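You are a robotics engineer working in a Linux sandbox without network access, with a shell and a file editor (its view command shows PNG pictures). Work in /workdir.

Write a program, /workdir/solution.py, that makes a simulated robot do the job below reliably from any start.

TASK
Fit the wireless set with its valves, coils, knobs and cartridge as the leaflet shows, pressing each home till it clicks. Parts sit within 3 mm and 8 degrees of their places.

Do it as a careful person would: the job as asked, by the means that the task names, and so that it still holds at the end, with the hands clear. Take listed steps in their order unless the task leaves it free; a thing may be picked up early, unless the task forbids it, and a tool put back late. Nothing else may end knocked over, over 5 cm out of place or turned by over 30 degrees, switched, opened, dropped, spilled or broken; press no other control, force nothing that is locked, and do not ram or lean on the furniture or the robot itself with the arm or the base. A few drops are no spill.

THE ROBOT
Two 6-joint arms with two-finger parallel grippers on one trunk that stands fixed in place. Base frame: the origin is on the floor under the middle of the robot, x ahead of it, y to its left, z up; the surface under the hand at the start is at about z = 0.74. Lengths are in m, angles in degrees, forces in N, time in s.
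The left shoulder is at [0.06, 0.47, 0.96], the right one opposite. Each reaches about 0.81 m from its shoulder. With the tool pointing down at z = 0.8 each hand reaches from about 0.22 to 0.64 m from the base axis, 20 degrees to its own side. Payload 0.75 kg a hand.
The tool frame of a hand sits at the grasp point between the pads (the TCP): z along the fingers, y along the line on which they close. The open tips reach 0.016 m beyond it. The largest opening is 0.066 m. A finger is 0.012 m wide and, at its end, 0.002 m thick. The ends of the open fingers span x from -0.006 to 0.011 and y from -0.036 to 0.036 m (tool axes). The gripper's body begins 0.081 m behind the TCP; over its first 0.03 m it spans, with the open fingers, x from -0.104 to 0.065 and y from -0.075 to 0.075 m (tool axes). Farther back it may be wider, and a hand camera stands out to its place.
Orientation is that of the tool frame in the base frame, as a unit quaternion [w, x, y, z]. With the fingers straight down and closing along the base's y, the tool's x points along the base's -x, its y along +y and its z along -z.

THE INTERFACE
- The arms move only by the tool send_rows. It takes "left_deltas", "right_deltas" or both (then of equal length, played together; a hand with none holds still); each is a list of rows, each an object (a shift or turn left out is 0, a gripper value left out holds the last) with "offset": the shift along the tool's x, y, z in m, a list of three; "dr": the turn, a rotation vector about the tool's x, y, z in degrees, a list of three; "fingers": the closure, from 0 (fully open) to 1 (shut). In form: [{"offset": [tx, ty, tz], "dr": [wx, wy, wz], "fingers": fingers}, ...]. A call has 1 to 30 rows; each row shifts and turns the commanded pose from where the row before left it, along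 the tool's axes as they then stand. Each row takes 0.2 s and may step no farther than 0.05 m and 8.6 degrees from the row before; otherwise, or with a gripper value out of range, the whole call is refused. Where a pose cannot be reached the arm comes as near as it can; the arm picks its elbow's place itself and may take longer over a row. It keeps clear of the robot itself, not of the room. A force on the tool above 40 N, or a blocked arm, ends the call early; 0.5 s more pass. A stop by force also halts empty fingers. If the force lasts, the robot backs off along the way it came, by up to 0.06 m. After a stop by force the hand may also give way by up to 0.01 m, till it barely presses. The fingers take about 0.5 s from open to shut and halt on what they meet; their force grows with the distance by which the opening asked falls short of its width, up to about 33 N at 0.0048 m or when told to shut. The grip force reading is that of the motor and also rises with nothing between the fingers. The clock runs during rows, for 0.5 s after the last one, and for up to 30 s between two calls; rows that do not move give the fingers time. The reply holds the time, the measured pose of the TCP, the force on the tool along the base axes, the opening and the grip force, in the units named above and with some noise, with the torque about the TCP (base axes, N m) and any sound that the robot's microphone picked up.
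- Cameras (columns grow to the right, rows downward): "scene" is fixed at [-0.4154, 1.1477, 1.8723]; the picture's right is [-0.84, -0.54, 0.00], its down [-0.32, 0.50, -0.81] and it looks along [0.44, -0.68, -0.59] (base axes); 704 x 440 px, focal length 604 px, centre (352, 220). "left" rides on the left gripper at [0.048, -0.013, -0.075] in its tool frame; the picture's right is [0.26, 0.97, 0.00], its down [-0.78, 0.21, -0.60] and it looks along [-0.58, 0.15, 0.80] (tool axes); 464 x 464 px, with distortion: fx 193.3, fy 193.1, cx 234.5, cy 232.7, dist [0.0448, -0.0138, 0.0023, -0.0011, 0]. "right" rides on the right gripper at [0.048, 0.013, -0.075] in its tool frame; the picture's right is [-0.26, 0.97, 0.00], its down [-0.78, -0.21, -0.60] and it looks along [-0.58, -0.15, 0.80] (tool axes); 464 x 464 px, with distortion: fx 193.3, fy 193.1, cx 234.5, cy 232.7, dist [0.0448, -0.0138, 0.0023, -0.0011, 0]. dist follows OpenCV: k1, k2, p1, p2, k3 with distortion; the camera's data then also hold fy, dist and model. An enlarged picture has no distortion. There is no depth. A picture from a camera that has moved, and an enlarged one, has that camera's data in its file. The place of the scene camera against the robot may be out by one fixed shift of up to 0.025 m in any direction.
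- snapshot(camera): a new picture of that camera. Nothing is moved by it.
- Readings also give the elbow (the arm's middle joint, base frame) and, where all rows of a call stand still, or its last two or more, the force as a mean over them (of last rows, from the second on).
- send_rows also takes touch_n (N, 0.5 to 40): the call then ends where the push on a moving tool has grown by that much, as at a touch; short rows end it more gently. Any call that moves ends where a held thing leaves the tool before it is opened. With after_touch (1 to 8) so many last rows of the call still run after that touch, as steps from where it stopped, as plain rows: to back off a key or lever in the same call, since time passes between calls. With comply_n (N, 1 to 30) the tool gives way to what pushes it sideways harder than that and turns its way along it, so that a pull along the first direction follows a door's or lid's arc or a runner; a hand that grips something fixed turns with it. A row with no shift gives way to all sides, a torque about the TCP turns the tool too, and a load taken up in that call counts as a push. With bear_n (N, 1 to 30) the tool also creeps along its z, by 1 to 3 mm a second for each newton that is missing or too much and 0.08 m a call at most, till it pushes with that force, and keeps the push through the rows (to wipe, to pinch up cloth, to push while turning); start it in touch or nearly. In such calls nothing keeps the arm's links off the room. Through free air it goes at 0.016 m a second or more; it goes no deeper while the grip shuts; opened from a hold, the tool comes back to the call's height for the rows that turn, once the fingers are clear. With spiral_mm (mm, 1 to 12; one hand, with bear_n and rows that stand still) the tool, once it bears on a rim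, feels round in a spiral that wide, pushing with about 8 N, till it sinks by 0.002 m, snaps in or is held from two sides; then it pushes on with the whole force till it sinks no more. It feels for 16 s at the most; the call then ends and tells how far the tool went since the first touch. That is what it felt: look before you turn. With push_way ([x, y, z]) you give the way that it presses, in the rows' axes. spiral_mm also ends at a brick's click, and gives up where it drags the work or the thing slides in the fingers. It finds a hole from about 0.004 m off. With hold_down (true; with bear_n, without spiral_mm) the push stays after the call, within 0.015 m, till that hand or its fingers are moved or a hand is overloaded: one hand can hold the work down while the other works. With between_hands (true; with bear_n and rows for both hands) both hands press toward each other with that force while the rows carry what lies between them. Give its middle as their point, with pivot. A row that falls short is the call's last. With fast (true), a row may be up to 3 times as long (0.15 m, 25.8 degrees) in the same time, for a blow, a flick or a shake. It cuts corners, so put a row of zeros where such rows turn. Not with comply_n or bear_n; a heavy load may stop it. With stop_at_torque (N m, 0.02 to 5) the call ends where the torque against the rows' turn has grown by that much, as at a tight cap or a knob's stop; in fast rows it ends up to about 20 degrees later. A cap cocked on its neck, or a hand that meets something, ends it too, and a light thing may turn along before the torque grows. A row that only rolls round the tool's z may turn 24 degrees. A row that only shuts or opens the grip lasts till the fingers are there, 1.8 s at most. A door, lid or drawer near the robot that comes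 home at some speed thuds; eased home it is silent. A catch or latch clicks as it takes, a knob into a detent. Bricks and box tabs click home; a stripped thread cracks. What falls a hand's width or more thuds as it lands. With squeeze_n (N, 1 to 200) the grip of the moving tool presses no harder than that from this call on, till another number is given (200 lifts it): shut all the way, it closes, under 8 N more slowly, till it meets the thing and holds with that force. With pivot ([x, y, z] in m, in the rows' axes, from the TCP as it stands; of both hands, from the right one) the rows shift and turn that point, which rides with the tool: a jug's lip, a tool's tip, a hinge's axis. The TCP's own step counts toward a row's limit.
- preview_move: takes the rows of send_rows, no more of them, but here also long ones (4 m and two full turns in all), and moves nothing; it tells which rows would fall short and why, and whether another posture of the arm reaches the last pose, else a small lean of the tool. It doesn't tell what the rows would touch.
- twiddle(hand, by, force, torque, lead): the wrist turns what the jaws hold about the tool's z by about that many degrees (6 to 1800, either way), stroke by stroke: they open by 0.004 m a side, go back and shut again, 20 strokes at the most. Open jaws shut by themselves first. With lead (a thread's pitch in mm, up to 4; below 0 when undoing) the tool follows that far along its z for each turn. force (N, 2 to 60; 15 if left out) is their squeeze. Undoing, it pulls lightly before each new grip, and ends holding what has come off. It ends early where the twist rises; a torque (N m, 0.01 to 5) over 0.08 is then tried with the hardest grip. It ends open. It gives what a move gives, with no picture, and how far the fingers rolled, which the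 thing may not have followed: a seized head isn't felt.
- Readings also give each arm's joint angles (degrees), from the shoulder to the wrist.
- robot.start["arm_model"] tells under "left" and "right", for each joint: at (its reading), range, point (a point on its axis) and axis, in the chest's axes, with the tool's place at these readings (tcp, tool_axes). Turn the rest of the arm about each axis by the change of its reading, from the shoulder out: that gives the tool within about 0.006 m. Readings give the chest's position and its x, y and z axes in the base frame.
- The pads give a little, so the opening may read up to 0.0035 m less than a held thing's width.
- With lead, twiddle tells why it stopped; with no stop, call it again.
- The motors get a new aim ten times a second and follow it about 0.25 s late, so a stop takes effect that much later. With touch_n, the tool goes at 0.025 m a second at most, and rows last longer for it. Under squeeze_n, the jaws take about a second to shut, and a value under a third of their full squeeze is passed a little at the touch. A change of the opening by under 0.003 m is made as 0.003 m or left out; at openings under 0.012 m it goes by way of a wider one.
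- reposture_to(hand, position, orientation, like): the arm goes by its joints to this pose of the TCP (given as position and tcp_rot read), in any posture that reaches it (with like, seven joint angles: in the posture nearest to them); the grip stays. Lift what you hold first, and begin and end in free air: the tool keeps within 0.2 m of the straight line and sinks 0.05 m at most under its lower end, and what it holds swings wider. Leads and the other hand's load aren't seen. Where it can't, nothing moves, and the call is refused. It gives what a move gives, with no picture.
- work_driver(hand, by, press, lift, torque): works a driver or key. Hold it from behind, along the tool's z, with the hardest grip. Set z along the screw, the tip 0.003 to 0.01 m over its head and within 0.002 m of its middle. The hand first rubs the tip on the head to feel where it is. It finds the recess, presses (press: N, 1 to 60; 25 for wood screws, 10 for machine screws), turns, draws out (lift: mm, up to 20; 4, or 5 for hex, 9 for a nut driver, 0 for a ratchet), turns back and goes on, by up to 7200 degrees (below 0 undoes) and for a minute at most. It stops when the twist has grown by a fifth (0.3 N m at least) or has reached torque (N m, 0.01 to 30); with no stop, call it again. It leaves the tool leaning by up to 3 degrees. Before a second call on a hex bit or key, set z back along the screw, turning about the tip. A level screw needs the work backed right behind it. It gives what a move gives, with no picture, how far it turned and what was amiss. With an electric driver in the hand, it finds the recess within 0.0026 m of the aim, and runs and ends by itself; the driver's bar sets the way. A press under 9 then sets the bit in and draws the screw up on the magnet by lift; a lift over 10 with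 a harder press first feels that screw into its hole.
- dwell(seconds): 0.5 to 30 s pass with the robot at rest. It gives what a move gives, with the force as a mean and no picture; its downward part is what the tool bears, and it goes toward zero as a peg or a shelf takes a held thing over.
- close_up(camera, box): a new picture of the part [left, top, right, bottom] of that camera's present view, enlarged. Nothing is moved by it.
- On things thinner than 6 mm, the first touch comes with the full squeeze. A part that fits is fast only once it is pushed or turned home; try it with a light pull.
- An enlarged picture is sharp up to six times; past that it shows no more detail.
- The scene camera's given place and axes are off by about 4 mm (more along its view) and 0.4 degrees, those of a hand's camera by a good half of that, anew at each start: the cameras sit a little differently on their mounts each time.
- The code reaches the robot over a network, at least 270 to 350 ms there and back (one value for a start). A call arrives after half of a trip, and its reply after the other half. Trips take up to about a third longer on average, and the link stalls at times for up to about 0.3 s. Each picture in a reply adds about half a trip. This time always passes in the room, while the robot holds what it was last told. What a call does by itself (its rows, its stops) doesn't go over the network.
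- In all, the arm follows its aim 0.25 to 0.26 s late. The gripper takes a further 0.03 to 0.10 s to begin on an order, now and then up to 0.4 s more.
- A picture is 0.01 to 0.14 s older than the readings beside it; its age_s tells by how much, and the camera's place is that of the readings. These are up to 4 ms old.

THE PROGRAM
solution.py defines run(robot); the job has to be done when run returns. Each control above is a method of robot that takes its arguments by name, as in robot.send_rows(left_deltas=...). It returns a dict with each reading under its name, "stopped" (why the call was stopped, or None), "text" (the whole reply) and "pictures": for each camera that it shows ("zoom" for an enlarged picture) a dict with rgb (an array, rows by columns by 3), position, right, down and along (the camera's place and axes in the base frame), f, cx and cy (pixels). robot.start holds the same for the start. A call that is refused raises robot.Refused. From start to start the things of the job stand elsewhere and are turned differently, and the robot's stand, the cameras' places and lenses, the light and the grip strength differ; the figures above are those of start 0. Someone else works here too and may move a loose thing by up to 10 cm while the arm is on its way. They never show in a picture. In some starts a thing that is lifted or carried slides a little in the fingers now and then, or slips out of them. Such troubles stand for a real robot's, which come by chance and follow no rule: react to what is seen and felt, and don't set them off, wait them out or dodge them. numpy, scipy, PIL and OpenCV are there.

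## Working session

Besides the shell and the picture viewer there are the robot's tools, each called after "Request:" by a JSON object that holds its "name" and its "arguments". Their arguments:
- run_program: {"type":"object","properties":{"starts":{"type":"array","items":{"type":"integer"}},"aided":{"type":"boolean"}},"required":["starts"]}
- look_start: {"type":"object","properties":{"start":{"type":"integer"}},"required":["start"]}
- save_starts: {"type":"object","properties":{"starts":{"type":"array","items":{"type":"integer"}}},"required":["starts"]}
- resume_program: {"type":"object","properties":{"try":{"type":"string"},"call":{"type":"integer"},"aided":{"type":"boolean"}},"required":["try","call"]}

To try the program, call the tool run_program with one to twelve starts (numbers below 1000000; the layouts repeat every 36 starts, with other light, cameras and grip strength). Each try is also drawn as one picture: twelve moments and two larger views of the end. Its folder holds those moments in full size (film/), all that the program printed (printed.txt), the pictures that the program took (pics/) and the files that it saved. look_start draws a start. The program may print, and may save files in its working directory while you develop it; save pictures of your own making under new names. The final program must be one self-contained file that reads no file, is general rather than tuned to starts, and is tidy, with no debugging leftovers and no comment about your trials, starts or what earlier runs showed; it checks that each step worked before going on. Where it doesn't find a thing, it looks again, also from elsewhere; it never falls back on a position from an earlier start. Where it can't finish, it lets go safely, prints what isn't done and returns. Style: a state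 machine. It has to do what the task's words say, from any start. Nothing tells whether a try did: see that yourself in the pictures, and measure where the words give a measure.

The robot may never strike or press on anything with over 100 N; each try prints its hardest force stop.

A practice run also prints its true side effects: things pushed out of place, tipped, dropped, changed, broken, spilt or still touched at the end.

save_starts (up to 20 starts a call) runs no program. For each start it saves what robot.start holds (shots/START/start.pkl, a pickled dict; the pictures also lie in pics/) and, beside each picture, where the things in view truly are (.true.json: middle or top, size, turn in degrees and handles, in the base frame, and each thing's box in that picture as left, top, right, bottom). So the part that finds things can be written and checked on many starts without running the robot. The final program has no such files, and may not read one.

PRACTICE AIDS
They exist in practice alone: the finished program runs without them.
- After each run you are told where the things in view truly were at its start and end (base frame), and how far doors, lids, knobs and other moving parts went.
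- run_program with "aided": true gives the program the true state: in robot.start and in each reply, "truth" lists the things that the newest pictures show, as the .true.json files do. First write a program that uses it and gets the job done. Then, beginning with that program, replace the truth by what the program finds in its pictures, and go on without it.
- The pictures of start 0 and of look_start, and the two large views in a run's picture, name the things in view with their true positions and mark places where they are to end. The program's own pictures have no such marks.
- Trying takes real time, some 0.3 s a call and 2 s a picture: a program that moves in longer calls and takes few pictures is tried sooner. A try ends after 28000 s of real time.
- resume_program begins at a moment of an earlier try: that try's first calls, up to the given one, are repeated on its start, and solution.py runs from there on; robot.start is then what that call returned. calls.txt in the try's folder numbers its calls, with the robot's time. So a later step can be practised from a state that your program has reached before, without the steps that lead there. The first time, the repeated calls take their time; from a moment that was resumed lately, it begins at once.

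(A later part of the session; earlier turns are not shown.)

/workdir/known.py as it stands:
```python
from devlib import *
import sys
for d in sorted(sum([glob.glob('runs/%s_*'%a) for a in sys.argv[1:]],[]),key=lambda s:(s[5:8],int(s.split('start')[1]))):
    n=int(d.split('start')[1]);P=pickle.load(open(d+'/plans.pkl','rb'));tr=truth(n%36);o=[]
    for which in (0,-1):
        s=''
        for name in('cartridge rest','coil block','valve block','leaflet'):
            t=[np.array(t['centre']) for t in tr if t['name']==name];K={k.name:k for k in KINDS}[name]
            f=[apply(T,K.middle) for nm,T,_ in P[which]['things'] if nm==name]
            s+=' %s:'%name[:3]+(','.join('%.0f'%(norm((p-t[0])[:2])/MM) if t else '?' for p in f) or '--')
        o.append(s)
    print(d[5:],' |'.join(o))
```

Request:
{"name": "run_program", "arguments": {"starts": [45,46,47,48,49,50,51,52]}}

```text
start 45: the program ran to its end; ended at 11677 s after 5544 calls; force stops 0; side effects: none; picture: runs/043_start45/film.png
truly, at the start (base frame, m): wireless set middle [0.44, -0.146, 0.782], turned -90.0 degrees; radio valve middle [0.635, -0.613, 0.758], turned -69.0 degrees; radio valve middle [0.604, -0.151, 0.758], turned -42.0 degrees; radio valve middle [0.386, -0.593, 0.758], turned 95.0 degrees; red coil middle [0.369, 0.278, 0.749], turned 77.0 degrees; green coil middle [0.29, 0.122, 0.749], turned -120.0 degrees; tuning knob middle [0.249, -0.107, 0.751], turned 55.0 degrees; tuning knob middle [0.604, 0.001, 0.751], turned 169.0 degrees; yellow cartridge middle [0.616, -0.249, 0.746], turned 142.0 degrees; coil block middle [0.495, 0.164, 0.752], turned -90.0 degrees; cartridge rest middle [0.38, -0.446, 0.746], turned -90.0 degrees; valve block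 middle [0.562, -0.491, 0.752], turned -85.0 degrees; leaflet middle [0.766, -0.144, 0.873], turned -91.0 degrees
truly, at the end (base frame, m): wireless set middle [0.44, -0.146, 0.782], turned -90.0 degrees; radio valve middle [0.49, -0.276, 0.857], turned 180.0 degrees; radio valve middle [0.491, -0.127, 0.857], turned 180.0 degrees; radio valve middle [0.49, -0.201, 0.857], turned -90.0 degrees; red coil middle [0.485, 0.006, 0.847], turned 91.0 degrees; green coil middle [0.485, -0.043, 0.847], turned 90.0 degrees; tuning knob middle [0.395, -0.251, 0.821], turned -50.0 degrees; tuning knob middle [0.395, -0.041, 0.821], turned 69.0 degrees; yellow cartridge middle [0.395, -0.146, 0.816], turned -90.0 degrees; cartridge rest middle [0.38, -0.446, 0.746], turned -90.0 degrees

start 46: the program ran to its end; ended at 1306 s after 894 calls; force stops 0; side effects: none; picture: runs/043_start46/film.png
truly, at the start (base frame, m): wireless set middle [0.39, -0.096, 0.782], turned -90.0 degrees; radio valve middle [0.365, -0.532, 0.758], turned -164.0 degrees; radio valve middle [0.493, -0.368, 0.758], turned -118.0 degrees; radio valve middle [0.255, -0.326, 0.758], turned -11.0 degrees; red coil middle [0.499, 0.196, 0.749], turned -155.0 degrees; green coil middle [0.239, 0.011, 0.749], turned 59.0 degrees; tuning knob middle [0.55, -0.071, 0.751], turned -174.0 degrees; tuning knob middle [0.282, 0.206, 0.751], turned -160.0 degrees; yellow cartridge middle [0.348, -0.462, 0.746], turned 45.0 degrees; coil block middle [0.415, 0.246, 0.752], turned -88.0 degrees; cartridge rest middle [0.33, -0.396, 0.746], turned -90.0 degrees; valve block middle [0.428, -0.429, 0.752], turned -80.0 degrees; leaflet middle [0.71, -0.136, 0.873], turned -88.0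 degrees
truly, at the end (base frame, m): wireless set middle [0.39, -0.096, 0.782], turned -90.0 degrees; radio valve middle [0.44, -0.076, 0.857], turned 90.0 degrees; radio valve middle [0.44, -0.226, 0.857], turned 180.0 degrees; radio valve middle [0.44, -0.151, 0.857], turned 180.0 degrees; red coil middle [0.435, 0.056, 0.847], turned 90.0 degrees; green coil middle [0.435, 0.007, 0.847], turned 91.0 degrees; tuning knob middle [0.345, -0.201, 0.821], turned 90.0 degrees; tuning knob middle [0.345, 0.009, 0.821], turned 88.0 degrees; yellow cartridge middle [0.345, -0.096, 0.816], turned -90.0 degrees; cartridge rest middle [0.33, -0.396, 0.746], turned -90.0 degrees; coil block middle [0.415, 0.246, 0.752], turned -88.0 degrees; valve block middle [0.428, -0.429, 0.752], turned -80.0 degrees

start 47: the program ran to its end; ended at 1074 s after 787 calls; force stops 0; side effects: none; picture: runs/043_start47/film.png
truly, at the start (base frame, m): wireless set middle [0.548, -0.103, 0.782], turned -90.0 degrees; radio valve middle [0.505, -0.572, 0.758], turned 175.0 degrees; radio valve middle [0.67, -0.324, 0.758], turned 0.0 degrees; radio valve middle [0.421, -0.329, 0.758], turned 58.0 degrees; red coil middle [0.537, 0.338, 0.749], turned -45.0 degrees; green coil middle [0.689, 0.113, 0.749], turned 170.0 degrees; tuning knob middle [0.503, 0.242, 0.751], turned -78.0 degrees; tuning knob middle [0.348, 0.106, 0.751], turned 86.0 degrees; yellow cartridge middle [0.414, -0.489, 0.746], turned -116.0 degrees; cartridge rest middle [0.48, -0.396, 0.746], turned -90.0 degrees; coil block middle [0.595, 0.214, 0.752], turned -90.0 degrees; valve block middle [0.597, -0.438, 0.752], turned -90.0 degrees
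truly, at the end (base frame, m): wireless set middle [0.548, -0.103, 0.782], turned -90.0 degrees; radio valve middle [0.598, -0.158, 0.857], turned 180.0 degrees; radio valve middle [0.597, -0.233, 0.857], turned 180.0 degrees; radio valve middle [0.598, -0.083, 0.857], turned 180.0 degrees; red coil middle [0.593, 0.049, 0.847], turned 91.0 degrees; green coil middle [0.593, 0.0, 0.847], turned 90.0 degrees; tuning knob middle [0.503, 0.002, 0.821], turned 135.0 degrees; tuning knob middle [0.502, -0.208, 0.821], turned 0.0 degrees; yellow cartridge middle [0.503, -0.104, 0.816], turned 90.0 degrees

start 48: the program ran to its end; ended at 1213 s after 798 calls; force stops 0; side effects: none; picture: runs/043_start48/film.png
truly, at the start (base frame, m): wireless set middle [0.48, -0.095, 0.782], turned -87.0 degrees; radio valve middle [0.342, -0.444, 0.758], turned 91.0 degrees; radio valve middle [0.328, -0.322, 0.758], turned 133.0 degrees; radio valve middle [0.607, -0.486, 0.763], turned -24.0 degrees; red coil middle [0.56, 0.119, 0.774], turned 93.0 degrees; green coil middle [0.437, 0.335, 0.749], turned 15.0 degrees; tuning knob middle [0.337, 0.26, 0.751], turned -169.0 degrees; tuning knob middle [0.449, 0.188, 0.751], turned -47.0 degrees; yellow cartridge middle [0.7, -0.362, 0.746], turned 75.0 degrees; coil block middle [0.585, 0.225, 0.752], turned -93.0 degrees; cartridge rest middle [0.43, -0.396, 0.746], turned -90.0 degrees; valve block middle [0.525, -0.438, 0.752], turned -85.0 degrees
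truly, at the end (base frame, m): wireless set middle [0.48, -0.095, 0.782], turned -87.0 degrees; radio valve middle [0.533, -0.148, 0.857], turned -87.0 degrees; radio valve middle [0.529, -0.073, 0.857], turned -177.0 degrees; radio valve middle [0.535, -0.224, 0.858], turned -87.0 degrees; red coil middle [0.518, 0.059, 0.847], turned 93.0 degrees; green coil middle [0.52, 0.01, 0.847], turned 92.0 degrees; tuning knob middle [0.43, 0.008, 0.821], turned -93.0 degrees; tuning knob middle [0.44, -0.202, 0.821], turned -117.0 degrees; cartridge rest middle [0.43, -0.396, 0.746], turned -90.0 degrees

start 49: the program ran to its end; ended at 1549 s after 1022 calls; force stops 0; side effects: none; picture: runs/043_start49/film.png
truly, at the start (base frame, m): wireless set middle [0.404, -0.077, 0.782], turned -91.0 degrees; radio valve middle [0.238, -0.116, 0.758], turned 88.0 degrees; radio valve middle [0.256, -0.388, 0.758], turned -126.0 degrees; radio valve middle [0.279, -0.443, 0.757], turned -87.0 degrees; red coil middle [0.325, 0.293, 0.749], turned 22.0 degrees; green coil middle [0.371, 0.335, 0.749], turned -25.0 degrees; tuning knob middle [0.262, 0.192, 0.751], turned -141.0 degrees; tuning knob middle [0.554, 0.29, 0.751], turned 29.0 degrees; yellow cartridge middle [0.582, -0.371, 0.746], turned -118.0 degrees; coil block middle [0.43, 0.209, 0.752], turned -94.0 degrees; cartridge rest middle [0.331, -0.396, 0.746], turned -90.0 degrees; valve block middle [0.44, -0.431, 0.752], turned -90.0 degrees; leaflet middle [0.682, -0.056, 0.873], turned -93.0 degrees
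truly, at the end (base frame, m): wireless set middle [0.404, -0.077, 0.782], turned -91.0 degrees; radio valve middle [0.455, -0.058, 0.857], turned 179.0 degrees; radio valve middle [0.455, -0.132, 0.858], turned 89.0 degrees; radio valve middle [0.453, -0.208, 0.857], turned 89.0 degrees; red coil middle [0.451, 0.074, 0.847], turned -90.0 degrees; green coil middle [0.45, 0.025, 0.847], turned 90.0 degrees; tuning knob middle [0.358, -0.182, 0.821], turned -41.0 degrees; tuning knob middle [0.36, 0.028, 0.821], turned -61.0 degrees; yellow cartridge middle [0.359, -0.076, 0.816], turned -91.0 degrees; cartridge rest middle [0.331, -0.396, 0.746], turned -90.0 degrees; coil block middle [0.43, 0.209, 0.752], turned -94.0 degrees; valve block middle [0.44, -0.431, 0.752], turned -90.0 degrees

start 50: the program ran to its end; ended at 1244 s after 862 calls; force stops 0; side effects: none; picture: runs/043_start50/film.png
truly, at the start (base frame, m): wireless set middle [0.484, -0.04, 0.782], turned -89.0 degrees; radio valve middle [0.327, -0.053, 0.758], turned 92.0 degrees; radio valve middle [0.437, -0.447, 0.758], turned 8.0 degrees; radio valve middle [0.327, -0.25, 0.758], turned 68.0 degrees; red coil middle [0.239, 0.084, 0.749], turned 83.0 degrees; green coil middle [0.412, 0.394, 0.749], turned 57.0 degrees; tuning knob middle [0.23, 0.201, 0.751], turned -155.0 degrees; tuning knob middle [0.312, 0.363, 0.751], turned 102.0 degrees; yellow cartridge middle [0.369, -0.549, 0.746], turned 176.0 degrees; coil block middle [0.445, 0.264, 0.752], turned -90.0 degrees; cartridge rest middle [0.33, -0.346, 0.746], turned -90.0 degrees; valve block middle [0.502, -0.409, 0.752], turned -103.0 degrees; leaflet middle [0.709, -0.046, 0.873], turned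 -90.0 degrees
truly, at the end (base frame, m): wireless set middle [0.484, -0.04, 0.782], turned -89.0 degrees; radio valve middle [0.538, -0.169, 0.857], turned -179.0 degrees; radio valve middle [0.533, -0.019, 0.857], turned -179.0 degrees; radio valve middle [0.535, -0.094, 0.857], turned -179.0 degrees; red coil middle [0.526, 0.113, 0.847], turned 89.0 degrees; green coil middle [0.527, 0.064, 0.847], turned 91.0 degrees; tuning knob middle [0.441, -0.146, 0.821], turned -54.0 degrees; tuning knob middle [0.437, 0.064, 0.821], turned 86.0 degrees; yellow cartridge middle [0.439, -0.042, 0.816], turned 91.0 degrees; cartridge rest middle [0.33, -0.346, 0.746], turned -90.0 degrees; coil block middle [0.445, 0.264, 0.752], turned -90.0 degrees

start 51: the program ran to its end; ended at 1391 s after 936 calls; force stops 0; side effects: none; picture: runs/043_start51/film.png
truly, at the start (base frame, m): wireless set middle [0.472, -0.003, 0.782], turned -179.0 degrees; radio valve middle [0.695, -0.456, 0.758], turned -12.0 degrees; radio valve middle [0.562, -0.229, 0.758], turned 148.0 degrees; radio valve middle [0.539, -0.344, 0.758], turned 119.0 degrees; red coil middle [0.44, 0.185, 0.749], turned -56.0 degrees; green coil middle [0.618, 0.295, 0.749], turned -64.0 degrees; tuning knob middle [0.637, 0.187, 0.751], turned -112.0 degrees; tuning knob middle [0.312, 0.179, 0.751], turned -126.0 degrees; yellow cartridge middle [0.354, -0.275, 0.746], turned -142.0 degrees; cartridge rest middle [0.43, -0.346, 0.746], turned -90.0 degrees; coil block middle [0.545, 0.264, 0.752], turned -90.0 degrees; valve block middle [0.597, -0.418, 0.752], turned -101.0 degrees
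truly, at the end (base frame, m): wireless set middle [0.472, -0.003, 0.782], turned -179.0 degrees; radio valve middle [0.344, -0.055, 0.857], turned 1.0 degrees; radio valve middle [0.419, -0.054, 0.857], turned -179.0 degrees; radio valve middle [0.493, -0.053, 0.857], turned -179.0 degrees; red coil middle [0.625, -0.045, 0.847], turned -179.0 degrees; green coil middle [0.576, -0.046, 0.847], turned -179.0 degrees; tuning knob middle [0.576, 0.044, 0.821], turned -118.0 degrees; tuning knob middle [0.366, 0.04, 0.821], turned 31.0 degrees; yellow cartridge middle [0.472, 0.042, 0.816], turned 1.0 degrees; cartridge rest middle [0.43, -0.346, 0.746], turned -90.0 degrees

start 52: the program ran to its end; ended at 1059 s after 738 calls; force stops 0; side effects: none; picture: runs/043_start52/film.png
truly, at the start (base frame, m): wireless set middle [0.42, -0.016, 0.782], turned 4.0 degrees; radio valve middle [0.287, -0.33, 0.758], turned -120.0 degrees; radio valve middle [0.407, -0.445, 0.758], turned 3.0 degrees; radio valve middle [0.582, -0.484, 0.758], turned -1.0 degrees; red coil middle [0.476, 0.296, 0.749], turned -118.0 degrees; green coil middle [0.65, 0.325, 0.749], turned -56.0 degrees; tuning knob middle [0.33, 0.196, 0.751], turned -18.0 degrees; tuning knob middle [0.249, 0.31, 0.751], turned 6.0 degrees; yellow cartridge middle [0.546, -0.388, 0.746], turned 65.0 degrees; coil block middle [0.549, 0.277, 0.752], turned -128.0 degrees; cartridge rest middle [0.38, -0.346, 0.746], turned -90.0 degrees; valve block middle [0.47, -0.379, 0.752], turned -90.0 degrees
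truly, at the end (base frame, m): wireless set middle [0.42, -0.016, 0.782], turned 4.0 degrees; radio valve middle [0.472, 0.037, 0.857], turned -176.0 degrees; radio valve middle [0.397, 0.034, 0.857], turned -86.0 degrees; radio valve middle [0.546, 0.043, 0.857], turned -176.0 degrees; red coil middle [0.265, 0.018, 0.847], turned -178.0 degrees; green coil middle [0.314, 0.022, 0.847], turned -175.0 degrees; tuning knob middle [0.528, -0.054, 0.821], turned -116.0 degrees; tuning knob middle [0.319, -0.068, 0.821], turned 79.0 degrees; yellow cartridge middle [0.424, -0.061, 0.816], turned -176.0 degrees; cartridge rest middle [0.38, -0.346, 0.746], turned -90.0 degrees; valve block middle [0.47, -0.379, 0.752], turned -90.0 degrees
```

```bash
cd /workdir && cp solution.py v/solution_043.py && ./sm.py 043 | cut -c1-260 | head -150; cat runs/043_start45/printed.txt | tail
```

```text
043_start45  Creepp* ~Kl~S ~Kl~S ~Kl~S ~Kl~S ~Kl~S ~Kl~S ~Kl~S ~Kl~S ~Kl~S ~Kl~S ~Kl~S ~Kl~S ~Kl~S ~Kl~S ~Kl~S ~Kl~S ~Kl~S ~Kl~S ~Kl~S ~Kl~S ~Kl~S ~Kl~S ~Kl~S ~Kl~S ~Kl~S ~Kl~S ~Kl~S ~Kl~S ~Kl~S ~Kl~S ~Kl~S ~Kl~S ~Kl~S ~Kl~S ~Kl~S ~Kl~S ~Kl~S ~Kl~S ~Kl~S ~Kl~S
043_start46  Crep* Kre×5pp* Klepp* >Gl_ Glep* Rl_ Rlep* >Vr_ >Vr_ Vreppepp* Vreeppp* Vreppp* I(z1.5 m0.43) cpu199 | 
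043_start47  Creepp*(z3.8 m0.77) Kr Krepp* Klepp* Gleeep* Rlep* >Vr_ Vreep*(z3.1 m0.56) Vrep* Vreepepeepp* I cpu140 | 
043_start48  Cre* >Kl_ Kreppp* Klepp* Glep*S RlSS Rlep* Vrepp* Vreepp*S×4 >Vr_S Vrepp*(z1.7 m0.48) I(z2.5 m0.43) cpu245 | 
043_start49  Creppp(z2. m0.81 no)P(z3.3 m0.81 no)(z3.1 m0.61) Klepp* Kl Kleeeppp* Gl_ Glep* Rlep* Vr_ >Vr_ >Vr_ Vrepeppeepepp* Vreepepepp* Vreep* I(z1.9 m0.48) cpu214 | 
043_start50  Crep* Klepp* Klepp* Glep* Rleeppp(z2.3 m0.84 no)P(z2.3 m0.89 no) Vreepp* >Vr_ Vrepppepep !right arm cannot reach there!eep* Vreepp(z1.3 m0.54 no)P(z4.4 m0.76 no) I cpu166 | 
043_start51  Crep* Klep* Kl Klepp* >Rl_ Rlee* >Gl_ Gle×4pep* >Vr_ >Vr_ Vrepp* Vrepeepp* Vr !right arm was stopped:  9 (right hand): held thing left tool; commande!S Vreppp* I(z4.4 m0.57) cpu200 | 
043_start52  Crepp*(z8.9 m0.55) Klepp* Klep* >Gl_ Glepep* >Rl_ Rlep* Vrepp*(z4.4 m0.43) Vrepp*(z1.7 m0.25) Vrepp* I cpu136 | 
```

```bash
cd /workdir && python3 known.py 043; grep -n "^MOVE\|TROUBLE\|heard" runs/043_start45/trace.txt | cut -c1-150 | head -120
```

```text
043_start45  car:2 coi:2 val:3 lea:? | car:4 coi:30 val:4 lea:?
043_start46  car:9 coi:6 val:9 lea:12 | car:9 coi:6 val:6 lea:12
043_start47  car:5 coi:6 val:4 lea:? | car:4 coi:6 val:4 lea:?
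043_start48  car:6 coi:8 val:6 lea:? | car:5 coi:4 val:4 lea:?
043_start49  car:10 coi:6 val:11 lea:10 | car:10 coi:5 val:8 lea:9
043_start50  car:4 coi:1 val:3 lea:1 | car:4 coi:5 val:2 lea:1
043_start51  car:6 coi:5 val:4 lea:? | car:4 coi:12 val:4 lea:?
043_start52  car:0 coi:3 val:2 lea:? | car:1 coi:3 val:2 lea:?
160:MOVE cartridge right 1.2 [ 616.4 -253.   743.3] 
233:  reply ['heard: snap']
243:MOVE knob left 5.7 [604.3  -0.5 750. ] drag [-12.2  68.9   0. ]
267:MOVE knob left 5.7 [605.2  -0.7 751.4] drag [-12.2  68.9   0. ]
291:MOVE knob left 5.7 [604.5  -0.3 750.9] drag [-12.2  68.9   0. ]
315:MOVE knob left 5.6 [604.3   0.4 750.9] drag [-12.2  68.9   0. ]
339:MOVE knob left 5.6 [604.3   0.1 751. ] drag [-12.2  68.9   0. ]
363:MOVE knob left 5.7 [603.9  -0.1 750.8] drag [-12.2  68.9   0. ]
387:MOVE knob left 5.7 [604.   -0.3 751.1] drag [-12.2  68.9   0. ]
411:MOVE knob left 5.6 [604.5  -0.1 751.3] drag [-12.2  68.9   0. ]
433:MOVE knob left 5.6 [603.7   0.6 751. ] drag [-12.2  68.9   0. ]
457:MOVE knob left 5.6 [603.6   0.3 750.7] drag [-12.2  68.9   0. ]
481:MOVE knob left 5.6 [604.1   0.4 750.8] drag [-12.2  68.9   0. ]
505:MOVE knob left 5.6 [603.6   0.2 750.8] drag [-12.2  68.9   0. ]
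529:MOVE knob left 5.6 [603.7   0.2 750.7] drag [-12.2  68.9   0. ]
553:MOVE knob left 5.6 [603.6   0.3 751. ] drag [-12.2  68.9   0. ]
577:MOVE knob left 5.6 [604.4   0.8 752.2] drag [-12.2  68.9   0. ]
601:MOVE knob left 5.6 [603.6  -0.2 750.7] drag [-12.2  68.9   0. ]
625:MOVE knob left 5.6 [604.7   0.3 751.8] drag [-12.2  68.9   0. ]
648:MOVE knob left 5.6 [603.7  -0.2 750.8] drag [-12.2  68.9   0. ]
672:MOVE knob left 5.7 [603.6  -0.4 750.6] drag [-12.2  68.9   0. ]
696:MOVE knob left 5.7 [603.4  -0.7 750.5] drag [-12.2  68.9   0. ]
720:MOVE knob left 5.6 [603.2   0.7 751.3] drag [-12.2  68.9   0. ]
744:MOVE knob left 5.7 [603.9  -1.9 749.9] drag [-12.2  68.9   0. ]
768:MOVE knob left 5.6 [603.7   0.3 750.9] drag [-12.2  68.9   0. ]
792:MOVE knob left 5.6 [602.4  -0.  750.3] drag [-12.2  68.9   0. ]
814:MOVE knob left 5.6 [603.4   0.1 750.7] drag [-12.2  68.9   0. ]
838:MOVE knob left 5.6 [603.3   0.1 750.6] drag [-12.2  68.9   0. ]
862:MOVE knob left 5.6 [603.1   0.3 750.6] drag [-12.2  68.9   0. ]
886:MOVE knob left 5.6 [603.5  -0.3 750.7] drag [-12.2  68.9   0. ]
910:MOVE knob left 5.6 [603.9   0.3 751.5] drag [-12.2  68.9   0. ]
934:MOVE knob left 5.6 [603.4  -0.2 750.5] drag [-12.2  68.9   0. ]
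958:MOVE knob left 5.6 [603.4   0.  750.7] drag [-12.2  68.9   0. ]
982:MOVE knob left 5.6 [603.6   0.1 750.8] drag [-12.2  68.9   0. ]
1006:MOVE knob left 5.6 [603.3  -0.4 750.6] drag [-12.2  68.9   0. ]
1030:MOVE knob left 5.6 [603.3  -0.4 750.5] drag [-12.2  68.9   0. ]
1054:MOVE knob left 5.7 [603.2  -0.6 750.5] drag [-12.2  68.9   0. ]
1078:MOVE knob left 5.6 [603.3  -0.6 750.6] drag [-12.2  68.9   0. ]
1102:MOVE knob left 5.7 [603.8  -0.6 750.7] drag [-12.2  68.9   0. ]
1126:MOVE knob left 5.6 [603.2   0.3 750.6] drag [-12.2  68.9   0. ]
1150:MOVE knob left 5.6 [603.    0.1 750.3] drag [-12.2  68.9   0. ]
1174:MOVE knob left 5.6 [603.1   0.1 750.5] drag [-12.2  68.9   0. ]
1198:MOVE knob left 5.6 [604.    0.7 751.7] drag [-12.2  68.9   0. ]
1221:MOVE knob left 7.7 [603.3   0.  750.6] drag [-12.2  68.9   0. ]
1240:MOVE knob left 9.1 [603.2  -0.4 750.3] drag [ 85.  147.2   0. ]
1257:MOVE knob left 8.2 [602.5  -0.1 750.6] drag [12.2 68.9  0. ]
1275:MOVE knob left 7.3 [603.8   0.  751.2] drag [-12.2  68.9   0. ]
1294:MOVE knob left 7.6 [603.5   0.1 750.8] drag [12.2 68.9  0. ]
1312:MOVE knob left 7.5 [603.5  -0.1 751.2] drag [-12.2  68.9   0. ]
1331:MOVE knob left 7.9 [603.2  -0.4 750.5] drag [-12.2  68.9   0. ]
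1350:MOVE knob left 7.9 [603.3  -0.4 750.7] drag [12.2 68.9  0. ]
1368:MOVE knob left 7.7 [603.5  -0.5 751. ] drag [-12.2  68.9   0. ]
1387:MOVE knob left 7.5 [603.7  -0.2 751. ] drag [-12.2  68.9   0. ]
1406:MOVE knob left 7.5 [603.8  -0.2 751.2] drag [12.2 68.9  0. ]
1424:MOVE knob left 7.7 [603.7  -0.2 750.8] drag [12.2 68.9  0. ]
1442:MOVE knob left 7.6 [603.7  -0.2 751.3] drag [12.2 68.9  0. ]
1460:MOVE knob left 7.6 [603.6   0.2 750.9] drag [-12.2  68.9   0. ]
1479:MOVE knob left 7.6 [603.9  -0.4 750.8] drag [-12.2  68.9   0. ]
1499:MOVE knob left 7.6 [604.   -0.6 750.7] drag [-12.2  68.9   0. ]
1518:MOVE knob left 7.5 [603.8  -0.4 751.1] drag [-12.2  68.9   0. ]
1537:MOVE knob left 7.8 [603.8  -0.5 750.8] drag [12.2 68.9  0. ]
1555:MOVE knob left 7.7 [603.9  -0.7 750.8] drag [-12.2  68.9   0. ]
1574:MOVE knob left 7.6 [604.3  -0.8 750.7] drag [-12.2  68.9   0. ]
1592:MOVE knob left 7.6 [603.9  -0.5 750.8] drag [-12.2  68.9   0. ]
1611:MOVE knob left 7.6 [604.   -0.4 751.1] drag [12.2 68.9  0. ]
1629:MOVE knob left 7.4 [604.7  -0.5 750.9] drag [-12.2  68.9   0. ]
1648:MOVE knob left 7.9 [603.8  -0.7 750.5] drag [-12.2  68.9   0. ]
1667:MOVE knob left 7.8 [603.9  -0.7 750.4] drag [-12.2  68.9   0. ]
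1686:MOVE knob left 7.6 [604.1  -0.5 750.9] drag [-12.2  68.9   0. ]
1705:MOVE knob left 7.6 [603.8  -0.3 750.9] drag [-12.2  68.9   0. ]
1724:MOVE knob left 7.7 [604.2  -1.1 750.8] drag [-12.2  68.9   0. ]
1742:MOVE knob left 7.6 [604.1  -0.9 751.1] drag [-12.2  68.9   0. ]
1761:MOVE knob left 7.4 [604.4  -0.6 751. ] drag [-12.2  68.9   0. ]
1780:MOVE knob left 8.0 [603.9  -1.  750.5] drag [12.2 68.9  0. ]
1798:MOVE knob left 7.7 [604.3  -0.9 751. ] drag [12.2 68.9  0. ]
1816:MOVE knob left 7.5 [604.7  -0.5 750.9] drag [12.2 68.9  0. ]
1834:MOVE knob left 7.4 [604.8  -0.8 751. ] drag [-12.2  68.9   0. ]
1853:MOVE knob left 7.7 [604.5  -1.  750.6] drag [-12.2  68.9   0. ]
1872:MOVE knob left 7.9 [605.   -0.7 751.6] drag [-29.5 167.4   0. ]
1887:MOVE knob left 6.4 [605.5   1.8 751.7] drag [-12.2  68.9   0. ]
1904:MOVE knob left 7.5 [604.7  -0.8 750.8] drag [-12.2  68.9   0. ]
1920:MOVE knob left 7.7 [604.3  -1.1 750.7] drag [-12.2  68.9   0. ]
1937:MOVE knob left 7.8 [604.3  -1.1 750.5] drag [-12.2  68.9   0. ]
1954:MOVE knob left 7.6 [604.7  -1.2 750.9] drag [-12.2  68.9   0. ]
1972:MOVE knob left 7.5 [604.8  -1.1 750.9] drag [-12.2  68.9   0. ]
1989:MOVE knob left 7.8 [604.4  -0.9 750.5] drag [12.2 68.9  0. ]
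2007:MOVE knob left 7.3 [605.1  -0.9 751.2] drag [-12.2  68.9   0. ]
2025:MOVE knob left 7.6 [604.9  -1.3 750.7] drag [-12.2  68.9   0. ]
2043:MOVE knob left 8.2 [605.1  -1.  750.6] drag [-29.5 167.4   0. ]
2058:MOVE knob left 6.4 [605.7   1.5 751.5] drag [-12.2  68.9   0. ]
2075:MOVE knob left 8.3 [605.   -1.1 750.6] drag [-29.5 167.4   0. ]
2090:MOVE knob left 6.4 [605.9   1.4 751.5] drag [-12.2  68.9   0. ]
2108:MOVE knob left 8.7 [605.2  -1.1 750.4] drag [ 85.  147.2   0. ]
2125:MOVE knob left 7.8 [604.6  -0.9 751.1] drag [-19.1 108.3   0. ]
2142:MOVE knob left 7.8 [606.   -3.5 750.4] drag [-12.2  68.9   0. ]
2160:MOVE knob left 8.5 [605.2  -1.6 750.2] drag [-29.5 167.4   0. ]
2175:MOVE knob left 6.6 [605.5   1.6 750.7] drag [-12.2  68.9   0. ]
2192:MOVE knob left 7.6 [605.5  -1.4 750.3] drag [12.2 68.9  0. ]
2211:MOVE knob left 7.8 [605.1  -1.5 750.7] drag [-19.1 108.3   0. ]
2230:MOVE knob left 9.3 [603.9  -2.  750.5] drag [12.2 68.9  0. ]
2249:MOVE knob left 8.4 [604.9  -1.4 750.7] drag [-29.5 167.4   0. ]
2265:MOVE knob left 6.6 [605.5   1.  751.2] drag [-12.2  68.9   0. ]
2282:MOVE knob left 8.5 [605.8  -1.4 750.3] drag [ 85.  147.2   0. ]
2298:MOVE knob left 7.5 [605.3  -1.5 751. ] drag [12.2 68.9  0. ]
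2316:MOVE knob left 7.2 [606.   -1.4 751.2] drag [12.2 68.9  0. ]
2335:MOVE knob left 8.1 [604.8  -2.1 750.3] drag [12.2 68.9  0. ]
2353:MOVE knob left 7.0 [606.2  -1.5 751.2] drag [-12.2  68.9   0. ]
2371:MOVE knob left 7.6 [605.8  -1.9 750.3] drag [12.2 68.9  0. ]
2392:MOVE knob left 8.6 [605.2  -2.2 750.1] drag [-29.5 167.4   0. ]
2409:MOVE knob left 6.7 [605.4   1.5 750.6] drag [-12.2  68.9   0. ]
2425:MOVE knob left 8.2 [606.   -2.1 750.4] drag [-29.5 167.4   0. ]
2440:MOVE knob left 6.6 [606.    0.2 751.5] drag [-12.2  68.9   0. ]
2457:MOVE knob left 8.3 [605.9  -2.2 750.2] drag [-29.5 167.4   0. ]
2474:MOVE knob left 6.6 [606.1   0.6 751.3] drag [-12.2  68.9   0. ]
2490:MOVE knob left 7.5 [606.3  -2.1 750.2] drag [12.2 68.9  0. ]
2508:MOVE knob left 7.2 [606.3  -2.3 751.1] drag [-12.2  68.9   0. ]
2525:MOVE knob left 7.3 [606.3  -2.1 751. ] drag [12.2 68.9  0. ]
2543:MOVE knob left 7.7 [605.9  -2.3 750.6] drag [-19.1 108.3   0. ]
2562:MOVE knob left 9.9 [604.7  -2.8 750.3] drag [-29.5 167.4   0. ]
2578:MOVE knob left 7.7 [605.7   0.4 750.2] drag [ 29.5 167.4   0. ]
```

```bash
cd /workdir && sed -n 240,292p runs/043_start45/trace.txt | cut -c1-170; grep -n "^MOVE" runs/043_start45/trace.txt | tail -22 | cut -c1-120; grep -c "^MOVE" runs/043_start45/trace.txt
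```

```text
   CHECK cartridge 119 [ 0.   0.1 -2.   0.  -0.5 -0.3] merit 0.68 clicked True
STATE plan t=248
  planner 2
MOVE knob left 5.7 [604.3  -0.5 750. ] drag [-12.2  68.9   0. ]
STATE drag t=248
   arrived [-2.3  6.5 -6.6]
  measure 120 knob [603.5   3.5 749.8] merit 0.79 known
   on handle [ 0.  -0.3  1.5] [-10.2   7.1   4.7]
   drawn [ 9.5 -5.7 -5.4]
STATE plan t=283
STATE search t=283
   arrived [ 1.  -0.3 -1.4]
  calib 121 right 0.93 355 [ 0.1  1.4 -0.3  0.3  0.1 -0.1] [-1.7 -0.3  0.1  3.4  1.3 -1.  -1.1  0.7  0.1  0.   0.   0. ]
  measure 123 coil block [491.6 143.7 751.7] merit 0.47 known
  measure 124 valve block [485.1 214.6 752.4] merit 0.49 
  measure 125 valve block [488.8 130.5 761.5] merit 0.31 
  measure 126 cartridge rest [460.  268.1 742.7] merit 0.33 
  measure 127 cartridge rest [462.1 252.  750.8] merit 0.36 
  measure 128 knob [605.2  -0.7 751.4] merit 0.84 
  measure 129 valve [ 612.  -126.1  758.1] merit 0.06 known
  stray 130 valve [392.8 232.1 763.4] [382.3 219.4 790.6] tilt 34 merit 0.17
  stray 131 valve [547.8 -38.7 820.6] [563.  -35.8 854.5] tilt 1 merit 0.23
  stray 132 valve [571.7 -11.5 758.4] [579.2 -18.7 783.1] tilt 34 merit 0.20
  stray 133 valve [485.8  22.5 833.1] [456.1  21.7 833.4] tilt 87 merit 0.12
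  stray 134 valve [480.7  78.7 776.4] [496.7  57.1 792.4] tilt 59 merit 0.13
STATE plan t=297
  planner 3
MOVE knob left 5.7 [605.2  -0.7 751.4] drag [-12.2  68.9   0. ]
STATE drag t=297
   arrived [-1.   5.4 -6.2]
  measure 135 knob [602.6   4.9 749.9] merit 0.79 known
   on handle [ 0.4 -0.3  1.7] [-9.6  7.4  4.4]
   drawn [ 8.  -5.6 -5.8]
STATE plan t=351
STATE search t=351
   arrived [ 1.3 -4.1 -5. ]
  calib 136 right 0.95 395 [-0.1  0.7 -0.9  0.4  0.1 -0. ] [-1.7 -0.3  0.1  3.4  1.3 -1.  -1.2  0.7  0.1  0.   0.1  0.1]
  measure 138 coil block [484.3 119.6 751.2] merit 0.41 known
  measure 139 valve block [480.7 215.9 753.7] merit 0.45 
  measure 140 valve block [482.2 132.9 761.5] merit 0.32 
  measure 141 cartridge rest [449.5 272.  742.6] merit 0.05 
  measure 142 cartridge rest [454.4 159.4 742.4] merit 0.36 
  measure 143 knob [604.5  -0.3 750.9] merit 0.80 
  measure 144 valve [ 609.9 -125.9  758.2] merit 0.08 known
  stray 145 valve [392.1 231.  762.4] [394.7 223.  791.6] tilt 32 merit 0.15
  stray 146 valve [548.5 -43.4 819.4] [574.3 -44.  848.5] tilt 27 merit 0.27
  stray 147 valve [573.4 -17.  757.3] [599.3  -7.4 786.2] tilt 34 merit 0.17
  stray 148 valve [488.8  21.  833.6] [517.8  15.8 834.2] tilt 86 merit 0.12
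  stray 149 valve [485.3  79.7 776.4] [488.7  59.6 790.9] tilt 59 merit 0.18
STATE plan t=364
  planner 4
MOVE knob left 5.7 [604.5  -0.3 750.9] drag [-12.2  68.9   0. ]
STATE drag t=364
3840:MOVE knob left 10.8 [608.8 -12.7 750.7] drag [-12.2  68.9   0. ]
3856:MOVE knob left 13.0 [608.8 -13.4 750.5] drag [12.2 68.9  0. ]
3875:MOVE knob left 13.1 [608.6 -13.6 750.9] drag [12.2 68.9  0. ]
3894:MOVE knob left 10.0 [610.  -13.5 751.9] drag [-12.2  68.9   0. ]
3911:MOVE knob left 12.9 [609.5 -14.9 750.8] drag [-12.2  68.9   0. ]
3929:MOVE knob left 13.7 [609.  -15.2 750.5] drag [-12.2  68.9   0. ]
3947:MOVE knob left 13.1 [609.6 -15.2 750.6] drag [-12.2  68.9   0. ]
3964:MOVE knob left 13.5 [609.6 -15.8 750.3] drag [-12.2  68.9   0. ]
3982:MOVE knob left 12.8 [610.1 -15.5 750.8] drag [-12.2  68.9   0. ]
4000:MOVE knob left 13.4 [610.4 -16.5 750.9] drag [-12.2  68.9   0. ]
4017:MOVE knob left 14.7 [611.9 -19.1 750.3] drag [-19.1 108.3   0. ]
4035:MOVE knob left 17.7 [610.  -17.7 750.2] drag [-12.2  68.9   0. ]
4052:MOVE knob left 13.6 [613.1 -18.7 751.1] drag [ 19.1 108.3   0. ]
4067:MOVE knob right 7.2 [612.7 -18.7 751.5] drag [ 12.2 -68.9   0. ]
4093:MOVE knob right 3.6 [620.1 -83.8 749.8] 
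4122:MOVE knob right 0.0 [ 602.9 -317.2  753.5] 
4178:MOVE knob right 0.0 [ 248.2 -106.2  751.4] 
4247:MOVE green coil left 0.7 [290.7 122.9 749.4] 
4304:MOVE red coil left 0.0 [370.3 277.2 750.3] 
4356:MOVE valve right 2.7 [ 604.4 -153.4  758.7] 
4451:MOVE valve right 0.0 [ 378.2 -592.5  757.2] 
4651:MOVE valve right 0.8 [ 634.5 -614.8  756.2] 
213
```

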